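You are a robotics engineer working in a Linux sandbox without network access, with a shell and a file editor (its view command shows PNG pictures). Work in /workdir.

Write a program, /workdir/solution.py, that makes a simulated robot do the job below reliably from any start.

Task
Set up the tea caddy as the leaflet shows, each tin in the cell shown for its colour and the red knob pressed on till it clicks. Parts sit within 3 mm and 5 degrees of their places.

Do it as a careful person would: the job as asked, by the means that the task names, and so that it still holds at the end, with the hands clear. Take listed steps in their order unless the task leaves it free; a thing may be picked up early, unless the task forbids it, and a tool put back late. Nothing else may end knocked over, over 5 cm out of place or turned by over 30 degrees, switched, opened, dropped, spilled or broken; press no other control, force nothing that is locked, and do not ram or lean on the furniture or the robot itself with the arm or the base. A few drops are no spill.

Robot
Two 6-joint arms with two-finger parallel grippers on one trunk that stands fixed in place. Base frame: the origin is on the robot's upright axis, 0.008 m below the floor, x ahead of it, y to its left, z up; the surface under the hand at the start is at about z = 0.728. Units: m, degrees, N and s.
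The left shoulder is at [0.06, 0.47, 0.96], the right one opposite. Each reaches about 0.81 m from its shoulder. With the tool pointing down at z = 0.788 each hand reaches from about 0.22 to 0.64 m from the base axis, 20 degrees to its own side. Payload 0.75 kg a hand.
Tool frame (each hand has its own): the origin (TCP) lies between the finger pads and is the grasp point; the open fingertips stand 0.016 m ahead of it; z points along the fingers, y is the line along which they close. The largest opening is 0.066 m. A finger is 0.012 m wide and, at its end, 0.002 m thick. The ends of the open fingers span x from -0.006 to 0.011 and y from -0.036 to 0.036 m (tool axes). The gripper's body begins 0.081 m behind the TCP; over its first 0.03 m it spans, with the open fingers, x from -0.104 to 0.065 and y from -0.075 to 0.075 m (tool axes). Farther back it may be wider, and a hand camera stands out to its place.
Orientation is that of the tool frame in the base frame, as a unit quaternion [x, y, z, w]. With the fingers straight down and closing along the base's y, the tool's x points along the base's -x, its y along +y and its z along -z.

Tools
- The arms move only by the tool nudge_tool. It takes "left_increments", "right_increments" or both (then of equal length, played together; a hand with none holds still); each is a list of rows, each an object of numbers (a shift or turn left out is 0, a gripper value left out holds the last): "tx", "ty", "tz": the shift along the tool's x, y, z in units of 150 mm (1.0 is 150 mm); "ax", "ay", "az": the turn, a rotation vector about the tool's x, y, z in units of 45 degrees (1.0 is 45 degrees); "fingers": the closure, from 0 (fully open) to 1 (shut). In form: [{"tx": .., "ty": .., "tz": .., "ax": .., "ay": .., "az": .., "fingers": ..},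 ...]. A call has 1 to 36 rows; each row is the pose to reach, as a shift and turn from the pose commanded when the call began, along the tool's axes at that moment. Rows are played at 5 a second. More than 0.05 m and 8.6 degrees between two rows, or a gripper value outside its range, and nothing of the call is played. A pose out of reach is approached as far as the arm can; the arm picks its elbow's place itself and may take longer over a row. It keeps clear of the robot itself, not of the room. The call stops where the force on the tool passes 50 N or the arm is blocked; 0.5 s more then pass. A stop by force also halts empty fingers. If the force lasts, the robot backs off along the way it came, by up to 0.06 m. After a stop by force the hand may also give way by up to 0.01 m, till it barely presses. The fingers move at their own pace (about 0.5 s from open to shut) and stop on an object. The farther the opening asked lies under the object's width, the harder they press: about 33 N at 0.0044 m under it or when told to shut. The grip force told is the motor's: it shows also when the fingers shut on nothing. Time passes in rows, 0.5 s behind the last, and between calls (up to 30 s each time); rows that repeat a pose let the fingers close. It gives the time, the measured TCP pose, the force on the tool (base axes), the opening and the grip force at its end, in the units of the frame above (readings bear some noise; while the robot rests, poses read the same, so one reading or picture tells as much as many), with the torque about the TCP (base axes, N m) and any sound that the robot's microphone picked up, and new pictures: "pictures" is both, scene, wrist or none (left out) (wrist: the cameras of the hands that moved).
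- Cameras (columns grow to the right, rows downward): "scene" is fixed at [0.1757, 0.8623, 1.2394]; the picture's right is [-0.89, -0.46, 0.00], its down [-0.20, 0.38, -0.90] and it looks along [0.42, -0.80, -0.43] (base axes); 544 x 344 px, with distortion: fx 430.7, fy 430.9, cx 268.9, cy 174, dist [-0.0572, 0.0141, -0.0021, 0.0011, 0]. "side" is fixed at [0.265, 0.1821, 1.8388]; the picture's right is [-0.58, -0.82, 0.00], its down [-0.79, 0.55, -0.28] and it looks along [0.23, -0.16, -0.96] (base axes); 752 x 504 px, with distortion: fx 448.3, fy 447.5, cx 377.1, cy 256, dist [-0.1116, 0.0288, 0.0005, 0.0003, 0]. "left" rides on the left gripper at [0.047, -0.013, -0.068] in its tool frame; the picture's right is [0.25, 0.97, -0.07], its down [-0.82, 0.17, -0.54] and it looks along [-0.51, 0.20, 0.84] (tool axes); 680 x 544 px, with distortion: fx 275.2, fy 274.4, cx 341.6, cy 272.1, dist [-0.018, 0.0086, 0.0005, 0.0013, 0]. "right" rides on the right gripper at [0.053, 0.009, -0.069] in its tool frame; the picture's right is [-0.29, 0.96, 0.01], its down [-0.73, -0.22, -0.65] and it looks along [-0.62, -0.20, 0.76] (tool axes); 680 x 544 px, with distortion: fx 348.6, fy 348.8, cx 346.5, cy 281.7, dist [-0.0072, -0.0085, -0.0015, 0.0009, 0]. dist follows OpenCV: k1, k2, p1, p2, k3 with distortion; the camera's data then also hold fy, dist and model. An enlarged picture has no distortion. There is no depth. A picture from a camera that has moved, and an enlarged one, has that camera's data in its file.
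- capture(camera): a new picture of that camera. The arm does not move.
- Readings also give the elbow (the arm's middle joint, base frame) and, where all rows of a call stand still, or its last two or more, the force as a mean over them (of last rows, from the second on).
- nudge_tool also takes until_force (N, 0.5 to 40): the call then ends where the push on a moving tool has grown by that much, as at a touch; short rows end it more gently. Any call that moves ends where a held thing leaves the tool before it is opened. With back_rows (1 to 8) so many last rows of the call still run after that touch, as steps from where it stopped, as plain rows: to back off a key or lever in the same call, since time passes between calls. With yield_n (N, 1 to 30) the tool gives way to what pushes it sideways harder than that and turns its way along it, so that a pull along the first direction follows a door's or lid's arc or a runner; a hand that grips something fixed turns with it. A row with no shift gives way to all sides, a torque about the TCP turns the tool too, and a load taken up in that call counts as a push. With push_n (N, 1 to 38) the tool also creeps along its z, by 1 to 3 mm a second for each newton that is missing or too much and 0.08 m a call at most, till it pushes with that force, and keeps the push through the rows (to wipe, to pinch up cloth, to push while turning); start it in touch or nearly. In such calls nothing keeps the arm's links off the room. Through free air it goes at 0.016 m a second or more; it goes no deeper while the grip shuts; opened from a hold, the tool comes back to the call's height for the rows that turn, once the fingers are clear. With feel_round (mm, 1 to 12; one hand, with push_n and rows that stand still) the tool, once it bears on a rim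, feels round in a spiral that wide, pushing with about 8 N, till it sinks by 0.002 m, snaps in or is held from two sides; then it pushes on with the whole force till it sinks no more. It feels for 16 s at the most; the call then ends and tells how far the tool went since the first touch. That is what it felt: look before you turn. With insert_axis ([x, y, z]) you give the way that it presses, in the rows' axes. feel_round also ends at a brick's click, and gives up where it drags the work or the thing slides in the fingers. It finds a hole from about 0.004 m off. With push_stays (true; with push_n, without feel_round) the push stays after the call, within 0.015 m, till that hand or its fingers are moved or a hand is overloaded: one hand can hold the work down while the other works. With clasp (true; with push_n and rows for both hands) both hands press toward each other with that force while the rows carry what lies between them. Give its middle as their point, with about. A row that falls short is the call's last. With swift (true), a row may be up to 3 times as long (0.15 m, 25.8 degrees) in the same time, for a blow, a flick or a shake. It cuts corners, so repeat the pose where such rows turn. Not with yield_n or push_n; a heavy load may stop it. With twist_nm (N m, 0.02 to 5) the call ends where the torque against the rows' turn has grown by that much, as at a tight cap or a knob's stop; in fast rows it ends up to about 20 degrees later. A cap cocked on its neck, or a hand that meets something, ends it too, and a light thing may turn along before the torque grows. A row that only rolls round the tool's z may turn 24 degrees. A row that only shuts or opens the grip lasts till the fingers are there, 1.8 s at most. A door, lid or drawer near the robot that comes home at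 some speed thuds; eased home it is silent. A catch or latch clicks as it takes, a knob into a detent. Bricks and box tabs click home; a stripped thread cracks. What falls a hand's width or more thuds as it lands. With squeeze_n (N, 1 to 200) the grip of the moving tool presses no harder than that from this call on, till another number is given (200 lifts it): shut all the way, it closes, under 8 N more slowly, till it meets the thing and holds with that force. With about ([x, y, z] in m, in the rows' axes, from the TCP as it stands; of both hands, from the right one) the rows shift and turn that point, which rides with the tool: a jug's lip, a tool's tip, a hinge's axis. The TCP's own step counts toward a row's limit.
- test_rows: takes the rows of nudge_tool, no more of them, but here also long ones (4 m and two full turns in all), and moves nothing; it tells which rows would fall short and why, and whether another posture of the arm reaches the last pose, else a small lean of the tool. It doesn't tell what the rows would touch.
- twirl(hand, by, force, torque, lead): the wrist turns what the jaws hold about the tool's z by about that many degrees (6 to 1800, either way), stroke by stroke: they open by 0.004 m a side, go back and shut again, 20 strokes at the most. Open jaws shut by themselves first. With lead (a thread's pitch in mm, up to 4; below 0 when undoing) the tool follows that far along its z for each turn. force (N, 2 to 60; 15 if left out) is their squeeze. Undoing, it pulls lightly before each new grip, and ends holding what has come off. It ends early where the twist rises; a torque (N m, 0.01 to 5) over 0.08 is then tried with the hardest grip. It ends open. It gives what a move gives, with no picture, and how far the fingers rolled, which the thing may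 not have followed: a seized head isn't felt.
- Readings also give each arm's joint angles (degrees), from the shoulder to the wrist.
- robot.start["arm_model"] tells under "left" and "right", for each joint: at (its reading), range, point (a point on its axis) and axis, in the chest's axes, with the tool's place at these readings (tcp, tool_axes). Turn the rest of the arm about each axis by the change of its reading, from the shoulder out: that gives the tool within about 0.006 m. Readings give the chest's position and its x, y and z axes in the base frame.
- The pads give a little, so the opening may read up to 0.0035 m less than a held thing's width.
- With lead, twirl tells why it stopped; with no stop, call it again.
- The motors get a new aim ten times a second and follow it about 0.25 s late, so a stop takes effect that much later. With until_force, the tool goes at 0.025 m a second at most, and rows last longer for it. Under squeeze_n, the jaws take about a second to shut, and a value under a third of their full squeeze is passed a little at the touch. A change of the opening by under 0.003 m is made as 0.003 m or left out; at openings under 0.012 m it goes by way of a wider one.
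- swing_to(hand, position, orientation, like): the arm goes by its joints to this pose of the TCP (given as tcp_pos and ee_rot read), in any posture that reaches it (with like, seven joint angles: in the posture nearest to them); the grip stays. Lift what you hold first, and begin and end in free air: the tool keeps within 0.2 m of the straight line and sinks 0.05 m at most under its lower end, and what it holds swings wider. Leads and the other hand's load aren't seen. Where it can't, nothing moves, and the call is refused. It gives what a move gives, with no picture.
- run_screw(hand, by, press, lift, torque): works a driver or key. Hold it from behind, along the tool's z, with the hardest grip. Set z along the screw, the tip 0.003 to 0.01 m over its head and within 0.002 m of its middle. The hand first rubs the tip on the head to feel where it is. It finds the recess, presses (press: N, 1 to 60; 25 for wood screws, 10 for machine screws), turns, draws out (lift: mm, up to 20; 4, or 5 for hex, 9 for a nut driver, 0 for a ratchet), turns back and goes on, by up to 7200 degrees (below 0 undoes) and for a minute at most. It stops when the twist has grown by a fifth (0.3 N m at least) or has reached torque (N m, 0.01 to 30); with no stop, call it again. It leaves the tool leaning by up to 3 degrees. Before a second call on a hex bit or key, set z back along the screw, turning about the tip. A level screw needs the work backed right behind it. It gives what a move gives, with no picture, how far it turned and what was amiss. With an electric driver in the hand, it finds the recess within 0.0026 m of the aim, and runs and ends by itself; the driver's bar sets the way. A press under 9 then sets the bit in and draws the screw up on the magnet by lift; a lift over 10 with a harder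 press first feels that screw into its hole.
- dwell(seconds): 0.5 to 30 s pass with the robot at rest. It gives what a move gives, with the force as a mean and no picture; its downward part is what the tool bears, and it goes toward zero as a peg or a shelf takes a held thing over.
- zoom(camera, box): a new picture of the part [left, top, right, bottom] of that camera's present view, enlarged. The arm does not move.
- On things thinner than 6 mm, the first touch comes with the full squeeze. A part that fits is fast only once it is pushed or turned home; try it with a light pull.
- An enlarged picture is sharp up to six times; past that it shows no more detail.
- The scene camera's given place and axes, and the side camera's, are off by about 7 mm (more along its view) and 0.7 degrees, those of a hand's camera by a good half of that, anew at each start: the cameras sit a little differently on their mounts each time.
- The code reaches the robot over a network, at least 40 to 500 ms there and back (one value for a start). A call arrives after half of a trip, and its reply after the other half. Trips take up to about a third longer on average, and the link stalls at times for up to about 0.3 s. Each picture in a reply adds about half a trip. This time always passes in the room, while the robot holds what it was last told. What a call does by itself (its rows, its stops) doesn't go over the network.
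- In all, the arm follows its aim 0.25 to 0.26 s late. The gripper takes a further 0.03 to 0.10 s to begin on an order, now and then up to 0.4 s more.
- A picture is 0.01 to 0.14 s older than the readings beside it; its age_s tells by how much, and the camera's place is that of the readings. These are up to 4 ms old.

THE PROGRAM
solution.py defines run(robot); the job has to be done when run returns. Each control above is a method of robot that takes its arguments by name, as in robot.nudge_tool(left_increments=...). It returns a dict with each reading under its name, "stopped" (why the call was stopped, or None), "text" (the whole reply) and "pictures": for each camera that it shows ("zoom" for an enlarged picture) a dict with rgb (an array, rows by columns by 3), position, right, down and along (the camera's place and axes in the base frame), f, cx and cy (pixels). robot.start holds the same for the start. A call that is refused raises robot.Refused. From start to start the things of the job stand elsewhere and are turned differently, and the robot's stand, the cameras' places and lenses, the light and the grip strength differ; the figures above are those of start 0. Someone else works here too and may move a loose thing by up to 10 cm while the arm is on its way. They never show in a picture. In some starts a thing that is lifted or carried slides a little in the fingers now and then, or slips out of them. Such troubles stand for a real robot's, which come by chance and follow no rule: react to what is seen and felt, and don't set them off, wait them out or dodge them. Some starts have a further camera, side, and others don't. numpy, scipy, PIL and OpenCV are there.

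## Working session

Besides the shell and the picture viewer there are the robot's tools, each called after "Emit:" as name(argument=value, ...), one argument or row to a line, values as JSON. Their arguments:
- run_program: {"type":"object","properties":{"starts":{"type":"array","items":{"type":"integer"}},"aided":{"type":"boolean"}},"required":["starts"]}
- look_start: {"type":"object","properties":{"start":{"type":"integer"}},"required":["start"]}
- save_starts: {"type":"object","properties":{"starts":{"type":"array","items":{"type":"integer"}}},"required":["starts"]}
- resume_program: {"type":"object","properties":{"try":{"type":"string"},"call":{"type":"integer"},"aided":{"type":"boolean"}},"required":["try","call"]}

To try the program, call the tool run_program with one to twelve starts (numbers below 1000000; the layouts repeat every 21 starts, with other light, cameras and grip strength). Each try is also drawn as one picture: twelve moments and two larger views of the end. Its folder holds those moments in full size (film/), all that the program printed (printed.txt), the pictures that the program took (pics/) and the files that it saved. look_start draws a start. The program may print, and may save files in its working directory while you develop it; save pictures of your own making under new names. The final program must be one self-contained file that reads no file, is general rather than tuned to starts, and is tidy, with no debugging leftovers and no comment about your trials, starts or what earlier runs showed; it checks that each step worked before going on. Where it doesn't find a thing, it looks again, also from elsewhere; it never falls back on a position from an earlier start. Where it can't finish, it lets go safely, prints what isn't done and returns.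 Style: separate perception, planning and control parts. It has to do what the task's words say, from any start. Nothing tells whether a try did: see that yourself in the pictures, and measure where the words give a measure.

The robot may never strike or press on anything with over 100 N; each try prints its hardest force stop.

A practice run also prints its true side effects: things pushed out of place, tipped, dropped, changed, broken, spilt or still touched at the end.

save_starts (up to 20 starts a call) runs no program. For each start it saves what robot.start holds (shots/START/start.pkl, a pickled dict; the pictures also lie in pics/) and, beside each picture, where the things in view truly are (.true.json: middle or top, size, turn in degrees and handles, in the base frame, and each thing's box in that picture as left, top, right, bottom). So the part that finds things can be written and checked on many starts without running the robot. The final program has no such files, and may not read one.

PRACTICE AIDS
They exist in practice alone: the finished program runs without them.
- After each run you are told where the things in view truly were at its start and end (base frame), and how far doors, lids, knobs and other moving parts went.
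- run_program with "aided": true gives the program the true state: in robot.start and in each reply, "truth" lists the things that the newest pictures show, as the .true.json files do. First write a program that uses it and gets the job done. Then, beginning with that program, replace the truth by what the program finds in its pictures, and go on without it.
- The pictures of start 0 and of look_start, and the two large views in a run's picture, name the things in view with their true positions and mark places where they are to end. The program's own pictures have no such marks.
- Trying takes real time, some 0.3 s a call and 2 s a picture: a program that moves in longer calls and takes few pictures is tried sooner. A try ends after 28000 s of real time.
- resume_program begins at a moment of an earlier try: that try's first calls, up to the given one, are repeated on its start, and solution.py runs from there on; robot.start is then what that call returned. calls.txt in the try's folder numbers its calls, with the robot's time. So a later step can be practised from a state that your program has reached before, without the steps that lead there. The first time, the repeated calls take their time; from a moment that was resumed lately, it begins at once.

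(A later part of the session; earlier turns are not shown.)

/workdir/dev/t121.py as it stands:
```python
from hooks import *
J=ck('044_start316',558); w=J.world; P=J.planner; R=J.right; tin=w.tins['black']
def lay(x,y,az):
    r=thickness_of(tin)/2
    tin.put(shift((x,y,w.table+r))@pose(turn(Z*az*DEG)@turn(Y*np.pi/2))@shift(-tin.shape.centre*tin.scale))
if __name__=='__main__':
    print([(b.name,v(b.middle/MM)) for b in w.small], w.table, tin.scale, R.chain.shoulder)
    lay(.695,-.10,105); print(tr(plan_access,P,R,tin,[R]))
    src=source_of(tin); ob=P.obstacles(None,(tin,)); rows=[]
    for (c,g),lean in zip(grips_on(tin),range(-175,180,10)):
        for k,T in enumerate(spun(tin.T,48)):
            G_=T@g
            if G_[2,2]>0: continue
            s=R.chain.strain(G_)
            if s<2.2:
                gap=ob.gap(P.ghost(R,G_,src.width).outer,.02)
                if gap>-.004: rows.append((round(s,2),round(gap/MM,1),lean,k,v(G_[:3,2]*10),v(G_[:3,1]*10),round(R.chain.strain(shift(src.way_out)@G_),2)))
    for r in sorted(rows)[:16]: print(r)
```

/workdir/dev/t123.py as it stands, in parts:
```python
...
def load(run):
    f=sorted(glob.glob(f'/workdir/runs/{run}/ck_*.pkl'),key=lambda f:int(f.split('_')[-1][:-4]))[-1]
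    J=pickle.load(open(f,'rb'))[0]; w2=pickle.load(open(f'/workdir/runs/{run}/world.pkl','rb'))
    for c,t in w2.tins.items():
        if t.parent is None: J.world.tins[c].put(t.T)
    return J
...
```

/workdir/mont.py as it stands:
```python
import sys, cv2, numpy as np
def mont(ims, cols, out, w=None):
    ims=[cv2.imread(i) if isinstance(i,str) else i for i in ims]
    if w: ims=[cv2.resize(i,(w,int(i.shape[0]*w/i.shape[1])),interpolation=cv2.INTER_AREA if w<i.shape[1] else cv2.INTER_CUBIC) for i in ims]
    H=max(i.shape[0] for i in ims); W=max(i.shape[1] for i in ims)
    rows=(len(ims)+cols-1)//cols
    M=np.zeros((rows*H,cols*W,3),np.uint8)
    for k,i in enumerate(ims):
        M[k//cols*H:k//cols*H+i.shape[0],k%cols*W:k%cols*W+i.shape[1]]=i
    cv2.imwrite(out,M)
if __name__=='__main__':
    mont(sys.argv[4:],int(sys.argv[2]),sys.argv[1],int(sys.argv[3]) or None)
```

```bash
cd /workdir && head -5 runs/071_start445/calls.txt | cut -c1-300; grep -n "left the tool" runs/071_start445/calls.txt | cut -c1-300; cat runs/071_start445/printed.txt; ls runs/071_start445/pics | wc -l
```

```text
1 1.3 s swing_to
2 2.1 s swing_to
3 4.6 s nudge_tool
4 8.9 s nudge_tool
5 10.7 s nudge_tool
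Trouble: stopped in row 22 (right hand): the held thing left the tool; the commanded pose is now the measured one.
Trouble: the right hand can't reach its place.
Trouble: the right hand can't reach its place.
Trouble: the right hand can't reach its place.
Trouble: the right hand can't reach its place.
The caddy is set up, and the knob has clicked.
762
```

```bash
cd /workdir && python3 - <<'EOF'
L=[l.split() for l in open('runs/071_start445/calls.txt')]
s=''
for l in L:
    n=int(l[0])
    if n%100==1: s+=f'\n{n:4d} {float(l[1]):6.0f}s '
    s+=l[3][0] if len(l)==4 else l[3][0].upper()
print(s)
print([' '.join(l) for l in L if len(l)>4][:10])
EOF
ls runs/071_start445/pics | head -8; grep -n "def \(hover\|fetch\|pick\|take\|reach_for\|withdraw\|travel\|size_up\|approach\|move_by\|move_to\|servo\)" src/*.py; grep -n "REACH *=" src/*.py; grep -n "strain(" src/*.py | cut -c1-170
```

```text
   1      1s ssnnncncncncncncncncncnncncncncncncncncncnncnncnnncnnnnnnnnnnnsncncznnnncnnnnncnnnnnnnnnsncncnnnncnn
 101    168s nnnnncnnnnnncnnnnnnnnnnsnnsnnccncncnnnnnccznccznnnnnnnnnccznsnccznncnnncnnnnnccznccznnnnnnnnnnnnnnnc
 201    298s cznsnccznncncnnnnccznccznnnnnnnnccznsnccznncncncnnnnnnnccznccznnnnnnnnnnnnccznsnccznncnnncnnnnnccznc
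 301    434s cznnnnnnnnnnnnnnnnccznnnnnnnnnnnnccznsncczncncnnnnnnnccznnnnnccznnnnsnccznncnnnncnnnnnnnccznnnccznnn
 401    565s nnnsnccznnncnnncncnnnnnnnnccznnnnsncczncncnnnnnssnncncncncncncnnnnnnccznnnnnsnccznncnnncnnnnnnnnnccz
 501    710s nnnnnnnnnccznnnnsnccznnnncncncnnnnnccznnnnsnccznncncncnnnccznnnnsnccznncncncnnnnccznnsnccznncncnnnnn
 601    835s ccznnnnnnnccznnnnnsnccznnncnncncnnnnnccznnnnnnnsncczncnnnnnncnnnncncncncnnnncnnnnncncncncncnnnnncncn
 701    980s cncnncnnnnncncncnncnnnnncnnnnncnnnnnnnnsncncncnnnnnnnnnnccznnnccznnnnnnsnccznnncncncnnnnnnccznnsnccz
 801   1131s ncncnnnnnnccznnnnccznnnnnsnccznnncncnnnnnnnccznnnccznnnnnnnsnccznncncncnnnnnccznnnnsnccznnnczcznncnc
 901   1279s ncnnnccznnnsnccznnncncncnnnnnnccznnnnnsnccznncncncnnnccznnnnsnccznnnczcznncncnnnnccznnnnccznnnnnnnnn
1001   1398s nnnnnnnnnccznnnnnnccznnnccznnnnnnccznnnnnnnnnccznnnnnnnnccznnnnnncczncncnnnnsnnccznccznnnnnnccznsncc
1101   1498s nczncnnnnncczncczncnnnncnnnnnnnnnnnnnnnnnsnnnnczcznn
[]
000_left.json
000_left.png
000_right.json
000_right.png
000_scene.json
000_scene.png
000_side.json
000_side.png
src/j_skills.py:38:    def move_by(self, arm, way):
src/j_skills.py:41:    def withdraw(self, arm):
src/j_skills.py:63:    def travel(self, arm, goal, width=None, make_way=True):
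src/j_skills.py:78:    def hover(self, arm, T, way_out, width=None):
src/j_skills.py:180:    def size_up(self, arm, part, spread):
src/j_skills.py:193:    def reach_for(self, arm, part, grip, station, spread):
src/j_skills.py:209:    def take(self, arm, part, grip):
src/j_skills.py:225:    def take_over(self, taker, grip, station):
src/j_skills.py:234:    def pick(self, move):
src/j_skills.py:241:    def fetch(self, move):
src/d_kinematics.py:8:REACH = 0.596
src/d_kinematics.py:77:    def strain(self, T):
src/h_planning.py:77:            strain = arm.chain.strain(T @ grip)
src/h_planning.py:79:                strain = max(strain, arm.chain.strain(shift(station.way_out) @ T @ grip))
src/h_planning.py:175:            if (gap < 45 * MM and gain > 0 and arm.chain.strain(goal) < 1
src/h_planning.py:208:                if chain.strain(T) < 0.7:
src/h_planning.py:432:        if giver.chain.strain(T @ inverse(plate.local)) < 0.8:
src/h_planning.py:465:        if (arm.chain.strain(goal) < 1
src/h_planning.py:556:        easy = move and arm.chain.strain(shift(move.source.way_out) @ move.poses[0] @ move.grip) < 0.8
src/i_control.py:59:        if self.chain.strain(poses[-1]) > 1.25:
src/j_skills.py:46:            while distance > 3 * MM and arm.chain.strain(shift(distance * direction) @ arm.tool.T) > 1.2:
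```

View /workdir/runs/071_start445/film.png

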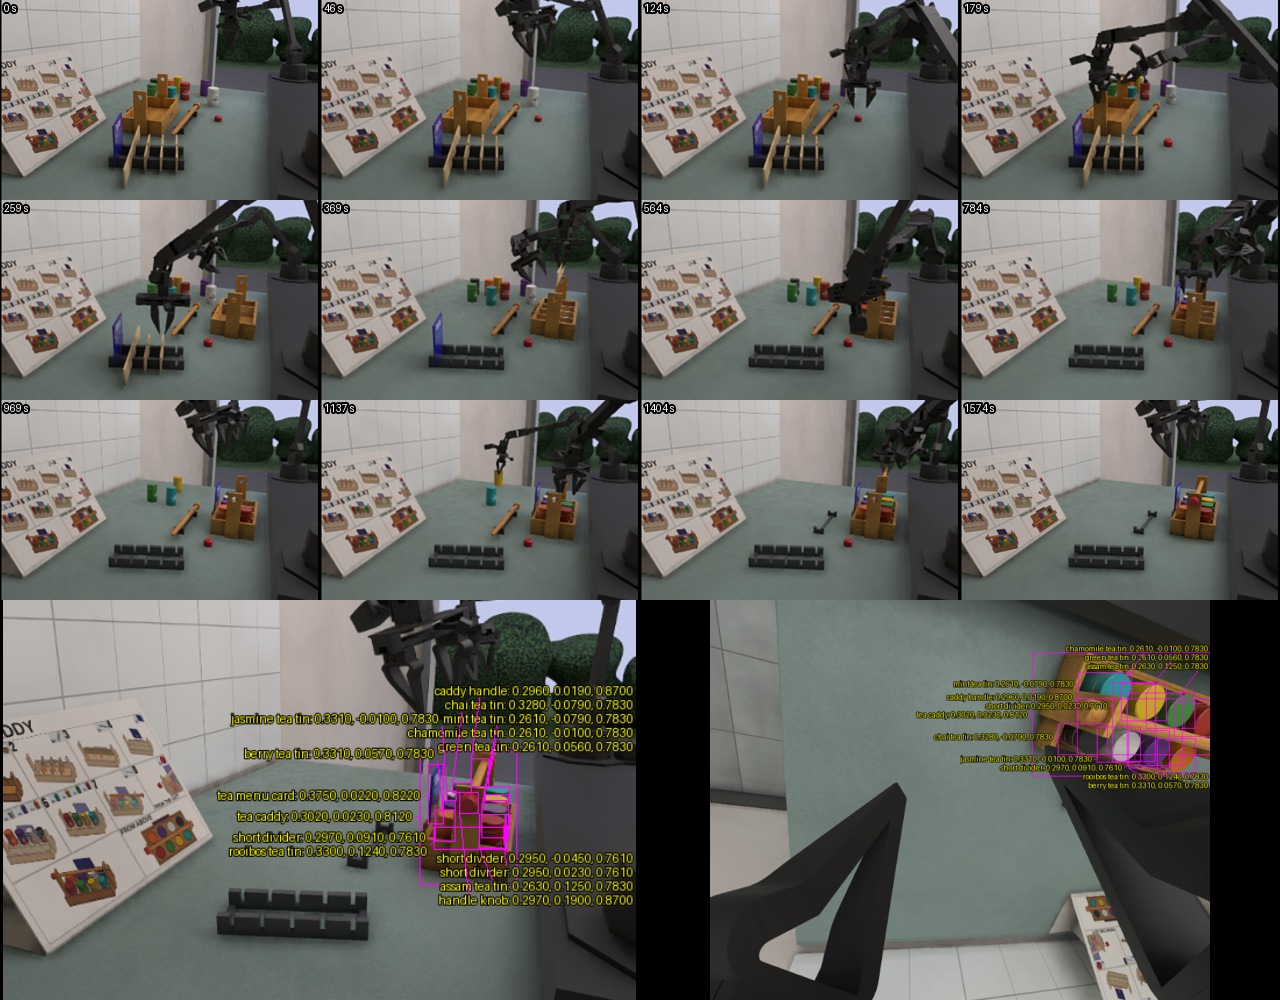

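```bash
cd /workdir && sed -n 1,262p src/j_skills.py
```

```text
# =============================================================================
# Skills: looking, taking and leaving, each checked as it goes
# =============================================================================

# How far things may be off from where they are thought to be.
STANDING = spreads((3, 3, 1), (0.3, 0.3, 1))
STANDING_ROUND = spreads((3, 3, 1), (0.3, 0.3, 0))
LYING_ROUND = spreads(3, (1, 1, 0))
FLAT = spreads((3, 0.5, 3), (0.4, 1.5, 0.3))
TUMBLED = spreads(2.5, 1.5)
SLOTTED = spreads((2.5, 1.5, 1.5), (1.5, 0.5, 1))
IN_HAND = spreads((2, 0.4, 2), (1.2, 2.5, 1))
SEATED = spreads((0.8, 0.6, 2.5), (0.5, 1.5, 0.4))
IN_CELL = spreads((2, 2, 0.5), (0.2, 0.2, 0))
THREADED = spreads((0.4, 0.4, 3), (0.08, 0.08, 0))
PUSHED = spreads((2, 2, 0.2), (0.02, 0.02, 0.8))


def resting_spread(part):
    if isinstance(part.shape, Turned):
        return STANDING_ROUND if part.upright else LYING_ROUND
    if abs(part.T[2, 2]) < 0.9:
        return FLAT if abs(part.T[2, 1]) > 0.998 and part.parent is None else TUMBLED
    return STANDING if part.parent is None else SLOTTED


class Skills:
    def __init__(self, robot):
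        self.rig, self.world = Rig(robot), World()
        self.left, self.right = self.arms = self.rig.arms
        self.eyes = Eyes(robot, self.world, self.arms)
        self.planner = Planner(self.world, self.arms)

    # ---- moving about ----

    def move_by(self, arm, way):
        self.rig.follow({arm: arm.line(shift(way) @ arm.tool.T, 8 * MM)})

    def withdraw(self, arm):
        """Leave the work by the way that the hand came in."""
        if arm.exit:
            (direction, point), arm.exit = arm.exit, None
            distance = (point - arm.tool.p) @ direction
            while distance > 3 * MM and arm.chain.strain(shift(distance * direction) @ arm.tool.T) > 1.2:
                distance -= 5 * MM
            if distance > 3 * MM:
                self.move_by(arm, distance * direction)

    def back_off(self, arm, distance):
        arm.exit = -arm.tool.T[:3, 2], apply(arm.tool.T, -distance * Z)
        self.withdraw(arm)

    def part_hands(self):
        """The robot refuses to move arms that are too close to each other, except apart."""
        for arm in (arm for arm in self.arms if not arm.held):
            for way in self.planner.ways_apart(arm)[:3]:
                with contextlib.suppress(Stopped):
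                    self.move_by(arm, way)
                    return

    def travel(self, arm, goal, width=None, make_way=True):
        self.withdraw(arm)
        path, other = self.planner.route(arm, goal, width), self.rig.other(arm)
        crowded = self.planner.other_arm(arm).gap(self.planner.ghost(arm, goal, width).outer, 35 * MM) < 30 * MM
        if (path is None or crowded) and make_way and not other.held:
            self.retire(other, make_way=False)
            path = self.planner.route(arm, goal, width)
        if path is None and width and width < arm.width - 3 * MM:
            self.rig.grip({arm: width})
            path = self.planner.route(arm, goal, width)
        if path is None:
            raise Trouble(f"no free way for the {arm.name} hand")
        arm.trim = pose()
        self.rig.follow({arm: path}, None if width is None else {arm: width})

    def hover(self, arm, T, way_out, width=None):
        """Travel to where the straight way in to the tool pose T begins."""
        self.travel(arm, shift(way_out) @ T, width)
        arm.exit = unit(way_out), T[:3, 3] + way_out

    def look_from(self, arm, eye, target, roll=0, width=OPENING, make_way=True):
        """Aim the camera at a spot on the table; places are those for the left arm, mirrored for the right."""
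        mirror = np.array([1, arm.chain.side, 1])
        T = self.planner.gaze(arm.chain, mirror * eye, mirror * (*target, self.world.table), roll * arm.chain.side)
        self.travel(arm, T, width, make_way)

    def retire(self, arm, make_way=True):
        self.look_from(arm, (0.30, 0.36, 1.13), (0.42, 0.25), 0, None, make_way)

    def stand_back(self, arm):
        """Take the hand out of the way if that can be done; one that holds the rod in a post has to stay."""
        if not self.threading(arm):
            with contextlib.suppress(Trouble):
                self.retire(arm)

    # ---- keeping track of things ----

    def watch(self, arm, points, distance=0.24, elevation=35, crowd=(), ignore=(), along=None, away_from=()):
        """Put the arm's camera where it sees the points, and not near any of the places away_from."""
        poses = (T for T in self.planner.viewpoints(arm, points, distance, elevation, crowd, ignore, along)
                 if all(norm((T @ arm.chain.mount)[:3, 3] - eye) > 0.13 for eye in away_from))
        for T in itertools.islice(poses, 12):
            if self.planner.route(arm, T, OPENING) is not None:
                self.travel(arm, T, OPENING)
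                return True
        return False

    def review(self, suspect, unseen):
        """Look at all that is near a thing's last place from several sides, and search for what has gone."""
        world, views = self.world, []
        spot = np.array([*suspect.middle[:2], world.table])
        points = spot + corners((-0.05, -0.05, 0.09), (0.05, 0.05, 0.12))
        free = sorted((arm for arm in self.arms if not arm.held), key=lambda arm: norm(arm.chain.shoulder - spot))
        for reach, least, arm in zip((0.17, 0.3, 0.5), (FAIRLY, FAIRLY, FAINTLY), itertools.cycle(free)):
            self.stand_back(self.rig.other(arm))
            for _ in range(3):
                if self.watch(arm, points, 0.3, 58, self.rig.other(arm).bodies,
                              away_from=[view.camera.p for view in views]):
                    views.append(self.eyes.shot(arm).view)
            near = [b for b in world.known
                    if b.parent is None and b is not world.rest and b.distance(spot[None])[0] < reach]
            for body in self.eyes.gone(views, near, update=True):
                world.lose(body)
            if (suspect.parent or unseen and (suspect in world.small or self.planner.variety)) and not world.missing:
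                world.lose(suspect)
            if views and world.missing:
                find_lost(Search(views, world, spot, (reach, reach)), world, least)
            if views and not world.missing:
                return
        if world.missing:
            raise Unseen(world.missing[0])

    def threading(self, arm):
        return arm.held is self.world.rod and self.world.rod_to_go is not None

    def holder_of(self, part):
        return next((arm for arm in self.arms if part and arm.held is part), None)

    def hand_for(self, part):
        return self.holder_of(part) or min(self.arms, key=lambda arm: norm(part.middle - arm.chain.shoulder))

    def in_hand(self, arm):
        return spread_about(arm.held, arm.tool.T @ shift(PINCH), IN_HAND)

    def track_held(self, arm, views, others, optional=(), looseness=1.0):
        """Update the held part's pose in the hand, and the poses of the other bodies."""
        def track(optional):
            return self.eyes.track(views, {**others, part: looseness * self.in_hand(arm)}, optional)

        part, before = arm.held, arm.held.local
        try:
            track(set(optional) - {part})
            doubtful = part not in optional and (part.shape is ROD or self.planner.variety)
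        except Unseen as trouble:
            if trouble.body is not part:
                raise
            doubtful = True
        if doubtful:
            self.eyes.find_in_hand(arm, views, self.in_hand(arm))
            track(optional)
        swivel = norm(difference(before, part.local)[3:])
        if swivel > 10 * DEG:
            raise Trouble(f"the {part.name} has swivelled in the fingers")
        if part.shape in (TIN, KNOB) and swivel < 4.5 * DEG:   # pictures tell their tilt only roughly
            top = part.shape.vertices[:, 2].max() * part.scale * Z
            part.local = shift(apply(part.local, top) - apply(before, top)) @ before

    def check_hold(self, arm):
        """The fingers' opening tells whether the part is between them."""
        part = arm.held
        if not arm.grips(thickness_of(part, inverse(part.local))):
            arm.held = None
            self.world.lose(part)
            raise Unseen(part)

    # ---- taking and leaving parts ----

    def size_up(self, arm, part, spread):
        """Look at a part from close by, and at its neighbours; return how far it is from where it was."""
        small, rack, before = self.world.small, self.world.rack, part.middle
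        doubtful = part in small and (part.shape is KNOB or not part.upright)
        views = self.eyes.views(arm, part.outside(part.shape.vertices) if doubtful else None)
        if doubtful and self.eyes.lies_otherwise(views, part):
            raise Trouble(f"the {part.name} lies another way round")
        self.eyes.track(views, {part: spread})
        near = [b for b in small if b is not part and norm(b.p - part.p) < 0.2]
        for body in self.eyes.gone(views[:1], near + [rack] * (part.parent is rack and not self.planner.variety)):
            raise Unseen(body)
        return norm(part.middle - before)

    def reach_for(self, arm, part, grip, station, spread):
        """Bring the open fingers round the part, once it has been seen at rest."""
        def goal(share):
            return shift(share * station.way_out) @ grasp_pose(part, grip)

        self.hover(arm, goal(0), station.way_out, station.width)
        for _ in range(5):
            moved = self.size_up(arm, part, spread)
            self.rig.settle(arm, goal(1), 3 * MM)
            if moved < 6 * MM:
                break
        for share in (35 * MM / norm(station.way_out), 0) if norm(station.way_out) > 60 * MM else (0,):
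            self.rig.settle(arm, goal(share), 2 * MM)
            self.eyes.track(self.eyes.views(arm), {part: 0.4 * spread}, least=0.2)
        self.rig.settle(arm, goal(0), 1.2 * MM)

    def take(self, arm, part, grip):
        self.rig.grip({arm: 0})
        if not arm.grips(thickness_of(part, grip)):
            self.let_go(arm, min(arm.width + 8 * MM, OPENING))
            raise Unseen(part)
        off = difference(pose(), inverse(arm.tool.T) @ part.T @ grip) * (1, 0, 1, 0, 1, 0)
        part.put(arm.tool.T @ twist(off) @ inverse(grip), arm.tool)
        arm.held, arm.taken = part, part.local

    def let_go(self, arm, width, onto=None):
        if arm.held:
            arm.held.put(arm.held.T, onto)
        arm.held = None
        self.rig.grip({arm: width})
        self.rig.reset_aim(arm, arm.aim)

    def take_over(self, taker, grip, station):
        """Take the part out of the other hand, which then backs off."""
        giver = self.rig.other(taker)
        self.reach_for(taker, giver.held, grip, station, self.in_hand(giver))
        self.take(taker, giver.held, grip)
        giver.held = taker.exit = None
        self.let_go(giver, min(giver.width + 20 * MM, OPENING))
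        self.back_off(giver, 45 * MM)

    def pick(self, move):
        arm, part = move.arm, move.part
        if arm.held is not part:
            part.put(move.poses[0], part.parent)
            self.reach_for(arm, part, move.grip, move.source, resting_spread(part))
            self.take(arm, part, move.grip)

    def fetch(self, move):
        """Take the part, unless it is in the hand, and hold it where its way in begins."""
        arm = move.arm
        self.pick(move)
        self.withdraw(arm)
        self.check_hold(arm)
        self.hover(arm, move.poses[-1] @ inverse(move.part.local), move.target.way_out)
        self.check_hold(arm)

    def park(self, move):
        """Put a tin or the knob on a free spot."""
        arm, part = move.arm, move.part
        self.fetch(move)
        self.track_held(arm, self.eyes.views(arm), {}, [part])
        goal = move.poses[-1] @ inverse(part.local)
        self.rig.settle(arm, shift(14 * MM * Z) @ goal, 3 * MM)
        self.rig.feed(arm, shift(-2 * MM * Z) @ goal, -Z, force=2.0)
        self.rig.relax(arm)
        self.let_go(arm, move.target.width)
        part.put(shift((part.p - move.poses[-1][:3, 3]) * (1, 1, 0)) @ move.poses[-1])
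        self.withdraw(arm)
        self.eyes.track(self.eyes.views(arm), {part: resting_spread(part)})
```

```bash
cd /workdir && sed -n 1,135p src/h_planning.py; sed -n 1,22p src/d_kinematics.py; ls runs/071_start445/pics | grep png | sed -n 190,250p | tr '\n' ' '
```

```text
# =============================================================================
# Planning: grips, viewpoints and routes that keep clear of everything
# =============================================================================

POST_ROOM = 1.5 * MM


class Obstacles:
    def __init__(self, bodies, floor):
        self.bodies, self.floor = bodies, floor
        self.skins = [body.outside(body.shape.skin) for body in bodies]
        self.lo, self.hi = (np.reshape([f(skin, axis=0) for skin in self.skins], (-1, 3)) for f in (np.min, np.max))

    def gap(self, bodies, most):
        """The least distance between the bodies and the obstacles, counted up to `most`."""
        for body in bodies:
            skin = body.outside(body.shape.skin)
            lo, hi = skin.min(0) - most, skin.max(0) + most
            most = min(most, skin[:, 2].min() - self.floor)
            for k in np.flatnonzero(np.all((self.lo < hi) & (self.hi > lo), axis=1)):
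                mine = skin[np.all((skin > self.lo[k] - most) & (skin < self.hi[k] + most), axis=1)]
                theirs = self.skins[k][np.all((self.skins[k] > lo) & (self.skins[k] < hi), axis=1)]
                most = min(self.bodies[k].distance(mine).min(initial=most), body.distance(theirs).min(initial=most))
                if most < -2 * MM:
                    return float(most)
        return float(most)

    def scraped_by(self, palm):
        """Whether the gripper's body would rub on a post, and so wedge the caddy between itself and its load."""
        return Obstacles([b for b in self.bodies if b.shape is CADDY], 0).gap([palm], 2 * POST_ROOM) < POST_ROOM


def pinch(point, azimuth, lean):
    """The tool's pose when it pinches a point from above, leaning along the azimuth."""
    R = turn(Z * azimuth * DEG) @ turn(Y * (180 - lean) * DEG)
    return pose(R, point - R @ PINCH)


def spun(T, count=24):
    return [T @ pose(turn(Z * 2 * np.pi * k / count)) for k in range(count)]


class Station:
    """Where a part is taken or left: its equally good poses, the hand's way out, and the fingers' opening."""

    def __init__(self, poses, way_out, width, ignore=(), crowd=()):
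        self.poses, self.way_out, self.width, self.ignore, self.crowd = poses, way_out, width, ignore, crowd


class Planner:
    def __init__(self, world, arms):
        self.world, self.arms = world, arms
        self.variety, self.dice = 0, np.random.default_rng(0)

    def whim(self):
        """A random extra cost, so that a choice that has failed repeatedly isn't made again."""
        return self.variety * self.dice.random()

    def obstacles(self, arm=None, ignore=(), crowd=()):
        """All things but those in this arm's hand."""
        bodies = [b for b in self.world.known if b not in ignore and not (arm and b.rides_on(arm.tool))]
        return Obstacles([*bodies, *crowd, self.world.trunk], self.world.table)

    def other_arm(self, arm):
        return Obstacles([body for other in self.arms if other is not arm for body in other.bodies], 0)

    @staticmethod
    def ghost(arm, T, width=None):
        return Limb(arm.chain, arm.chain.readings_for(T), arm.width if width is None else width)

    def _best_stand(self, arm, grip, station, obstacles, bound):
        """The cheapest of a station's poses for this grip, if one costs less than the bound."""
        options, most = [], 1 + 0.06 * self.variety
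        for T in station.poses:
            strain = arm.chain.strain(T @ grip)
            if strain <= most:
                strain = max(strain, arm.chain.strain(shift(station.way_out) @ T @ grip))
            if strain <= most:
                options.append((0.5 * strain ** 2 + 0.03 * abs(arm.chain.solve(T @ grip)[5])
                                + 0.3 * (1 + (T @ grip)[2, 2]), T))
        best = None
        for cost, T in sorted(options, key=lambda option: option[0]):
            if cost >= bound:
                break
            gap = 10 * MM
            for share in (0, 0.4, 1):
                hand = self.ghost(arm, shift(share * station.way_out) @ T @ grip, station.width)
                gap = obstacles.gap(hand.outer, gap)
                total = cost + ((10 * MM - gap) / (6 * MM)) ** 3 if gap > -2 * MM else np.inf
                if total >= bound or gap < POST_ROOM and obstacles.scraped_by(hand.tool):
                    break
            else:
                bound, best = total, T
        return bound, best

    def choose(self, arm, part, grips, stations, bound=20.0):
        """The best of the (cost, grip) pairs: its whole cost, the grip and the part's pose at each station."""
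        obstacles, best = [self.obstacles(None, (part, *station.ignore), station.crowd) for station in stations], None
        for others in obstacles:
            others.floor = np.clip(part.bottom, others.floor - 5 * MM, others.floor)   # the table's height at the part
        for cost, grip in sorted(((cost + self.whim(), grip) for cost, grip in grips), key=lambda option: option[0]):
            poses = []
            while cost < bound and len(poses) < len(stations):
                more, T = self._best_stand(arm, grip, stations[len(poses)], obstacles[len(poses)], bound - cost)
                cost = np.inf if T is None else cost + more
                poses.append(T)
            if cost < bound:
                bound, best = cost, (cost, grip, poses)
        return best

    def _waypoints(self, chain, corners):
        """Joint readings, a row apart, along straight lines in joint space."""
        path = [corners[0]]
        for a, b in zip(corners, corners[1:]):
            poses = [chain.forward(q) for q in np.linspace(a, b, 7)]
            steps = np.array([difference(A, B) for A, B in zip(poses, poses[1:])])
            rows = max(6 * np.linalg.norm(steps[:, :3], axis=1).max() / 0.03,
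                       6 * np.linalg.norm(steps[:, 3:], axis=1).max() / (6.5 * DEG), np.abs(b - a).max() / (8 * DEG))
            path += list(np.linspace(a, b, int(np.ceil(rows - 0.01)) + 1)[1:])
        return path

    def route(self, arm, goal, width=None):
        """A path to the goal: straight if that is free, else raised and drawn in toward the shoulder."""
        chain, obstacles, other = arm.chain, self.obstacles(arm), self.other_arm(arm)
        ghost = Limb(chain, arm.q, max(arm.width, width or 0))
        load = [b.copy_at(b.local, ghost.tool) for b in self.world.known if b.parent is arm.tool]

        def gap(q):
            ghost.q = q
            ghost.place()
            return obstacles.gap(load + ghost.outer, other.gap(load + ghost.outer, 50 * MM) / 2)

        def lifted(q, rise, draw):


# =============================================================================
# The arms as the program knows them
# =============================================================================

UPPER_ARM, FOREARM, HAND, CRANK = 0.30585, 0.3, 0.1997, 0.196
REACH = 0.596
MOVING_JOINTS = [0, 1, 3, 4, 5, 6]


class Chain:
    """One arm's kinematics, with the errors of its readings and the mount of its camera."""

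    def __init__(self, name, start):
        model = start["arm_model"][name]
        self.name, self.side = name, 1 if name == "left" else -1
        self.shoulder = np.add(start["chest position"], model["point"][1])
        self.signs = np.where([1, 0, 0, 1, 0, 1], np.sign(model["axis"][0][2]), 1)
        self.limits = np.array(model["range"])[MOVING_JOINTS] * DEG
        self.limits[4, 0] = 12 * DEG   # a straight wrist would make the forearm spin
        self.offsets, self.sag = np.zeros(6), np.zeros(6)
409_right.png 410_left.png 411_zoom.png 414_right.png 420_right.png 428_right.png 429_left.png 430_zoom.png 434_right.png 435_left.png 436_zoom.png 446_right.png 447_left.png 448_zoom.png 452_left.png 456_left.png 458_left.png 468_left.png 469_right.png 470_zoom.png 477_left.png 478_right.png 479_zoom.png 481_right.png 483_right.png 494_right.png 496_right.png 498_right.png 500_right.png 502_right.png 504_right.png 512_right.png 513_left.png 514_zoom.png 522_right.png 523_left.png 524_zoom.png 527_right.png 531_right.png 542_right.png 543_left.png 544_zoom.png 554_right.png 555_left.png 556_zoom.png 563_right.png 564_left.png 565_zoom.png 571_right.png 573_right.png 575_right.png 581_right.png 582_left.png 583_zoom.png 590_right.png 591_left.png 592_zoom.png 595_right.png 597_right.png 599_right.png 603_right.png 
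```

```bash
cd /workdir && python3 - <<'EOF'
import json,glob,numpy as np
for f in sorted(glob.glob('runs/071_start445/pics/*_right.json'),key=lambda f:int(f.split('/')[-1].split('_')[0])):
    n=int(f.split('/')[-1].split('_')[0])
    if 690<n<850:
        d=json.load(open(f)); print(n,np.round(np.array(d['position'])*1000).astype(int),np.round(d['along'],2))
EOF
sed -n '/def attempt/,/^    def [a-z_]*(self):$/p' src/k_job.py | head -90; sed -n '/def settle/,/def feed/p' src/i_control.py
```

```text
699 [ 308 -121  988] [-0.05  0.89 -0.45]
702 [ 630 -163  862] [ 0.95  0.31 -0.06]
709 [ 626 -160  816] [ 0.95  0.32 -0.06]
714 [ 606 -231 1087] [ 0.38  0.18 -0.91]
717 [ 689 -332 1050] [ 0.04  0.57 -0.82]
719 [ 519 -127 1050] [ 0.69 -0.17 -0.7 ]
721 [ 627 -158  864] [ 0.95  0.31 -0.06]
726 [ 627 -160  816] [ 0.95  0.31 -0.06]
732 [ 580 -184 1086] [ 0.48  0.   -0.88]
734 [ 532  -56 1051] [ 0.65 -0.4  -0.65]
736 [ 624 -299 1150] [ 0.21  0.31 -0.93]
738 [ 629 -159  862] [ 0.95  0.31 -0.06]
740 [ 627 -159  819] [ 0.95  0.31 -0.06]
747 [ 569 -261 1049] [ 0.63  0.3  -0.72]
749 [ 689 -331 1050] [ 0.04  0.57 -0.82]
751 [ 534  -57 1049] [ 0.64 -0.4  -0.65]
753 [ 628 -160  864] [ 0.95  0.32 -0.06]
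756 [ 628 -160  818] [ 0.95  0.31 -0.05]
762 [ 569 -129 1083] [ 0.51 -0.18 -0.84]
764 [ 624 -308 1048] [ 0.31  0.47 -0.83]
766 [ 662 -451 1177] [ 0.    0.59 -0.81]
769 [ 700 -150  943] [ 0.1   0.22 -0.97]
776 [ 699 -150  894] [ 0.1   0.22 -0.97]
782 [ 510 -246  943] [ 0.18  0.19 -0.97]
793 [ 515 -243  947] [ 0.19  0.19 -0.96]
795 [ 458 -230  899] [ 0.92  0.03 -0.4 ]
797 [ 457 -231  852] [ 0.92  0.03 -0.4 ]
808 [226 -29 968] [ 0.41  0.82 -0.4 ]
815 [228 -30 868] [ 0.42  0.81 -0.41]
826 [227 -28 915] [ 0.42  0.82 -0.38]
844 [ 210 -256 1037] [ 0.22  0.88 -0.43]
    def attempt(self, action, part=None):
        troubles = []
        while len(troubles) < ATTEMPTS:
            repeats = sum(str(trouble) == str(troubles[-1]) for trouble in troubles[:-1])
            self.planner.variety = min(repeats, 3)
            try:
                if troubles:
                    self.recover(troubles[-1], part)
                if part:
                    self.prepare(part)
                return action()
            except FAULTS as trouble:
                troubles.append(trouble)
                print(f"Trouble: {trouble}.")
        raise troubles[-1]

    def lay_down(self, arm, avoid=()):
        """Lower what the hand holds onto a free part of the table, and let go; a rod in a post is left there."""
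        width = min(arm.width + 20 * MM, OPENING)
        self.withdraw(arm)
        goal = None if self.threading(arm) else plan_laying(self.planner, arm, avoid)
        if goal is not None:
            self.hover(arm, goal, 45 * MM * Z)
            self.rig.feed(arm, goal, -Z, force=2.0)
        self.let_go(arm, width)

    def give_up(self):
    def settle(self, arm, goal, within=1.2 * MM, points=PINCH, step=6 * MM, tries=6):
        """Go straight to the goal, and correct until the given points of the tool are there or it touches down."""
        far_off = 0
        for done in range(tries):
            miss = np.linalg.norm(apply(goal, points) - apply(arm.tool.T, points), axis=-1).max()
            far_off, touching = far_off + 1 if miss > 9 * MM else 0, done and self.bears(arm)
            if far_off > (0 if touching else 2):
                arm.forget_leads()
                self.reset_aim(arm)
                raise Stopped(f"something is in the {arm.name} hand's way")
            if touching:
                return self.relax(arm)
            if miss < within and norm(difference(goal, arm.tool.T)[3:]) < 0.8 * DEG:
                return
            self.follow({arm: arm.line(goal, step)})

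    def feed(self, arm, goal, way, point=PINCH, force=3.0, stride=12 * MM):
```

```bash
cd /workdir && python3 mont.py v/a.png 3 560 runs/071_start445/pics/{702,709,714,756,769,776}_right.png; cd dev; sed -n 1,40p t125.py
```

```text
from t121 import *
from t123 import load
def show(n,P,R,tin):
    for P.variety in (0,1,2,3):
        t=time.time()
        try: m=plan_access(P,R,tin,[R]); print(n,'var',P.variety,m.part.name,'cost %.1f'%m.cost,v(apply(m.grip,PINCH)/MM),'up' if m.poses[-1][2,2]>.9 else 'laid','%.1fs'%(time.time()-t)); break
        except Trouble: print(n,'var',P.variety,'none','%.1fs'%(time.time()-t))
for d,az in((0,105),(0,120),(.01,105),(-.034,120),(.1,105)):
    lay(.695+.864*d,-.10+.504*d,az); show(f'442 {d} {az}',P,R,tin)
for run,c,p,rv in(('069_start18','yellow',(724,-235.7,738.3),(59.4,75.4,-59.1)),('069_start19','orange',(747.5,-173.8,745.4),(-95.9,47.4,95.7))):
    J=load(run); t=J.world.tins[c]; t.put(pose(turn(np.array(rv)*DEG),np.array(p)*MM)); show(run,J.planner,J.right,t)
```

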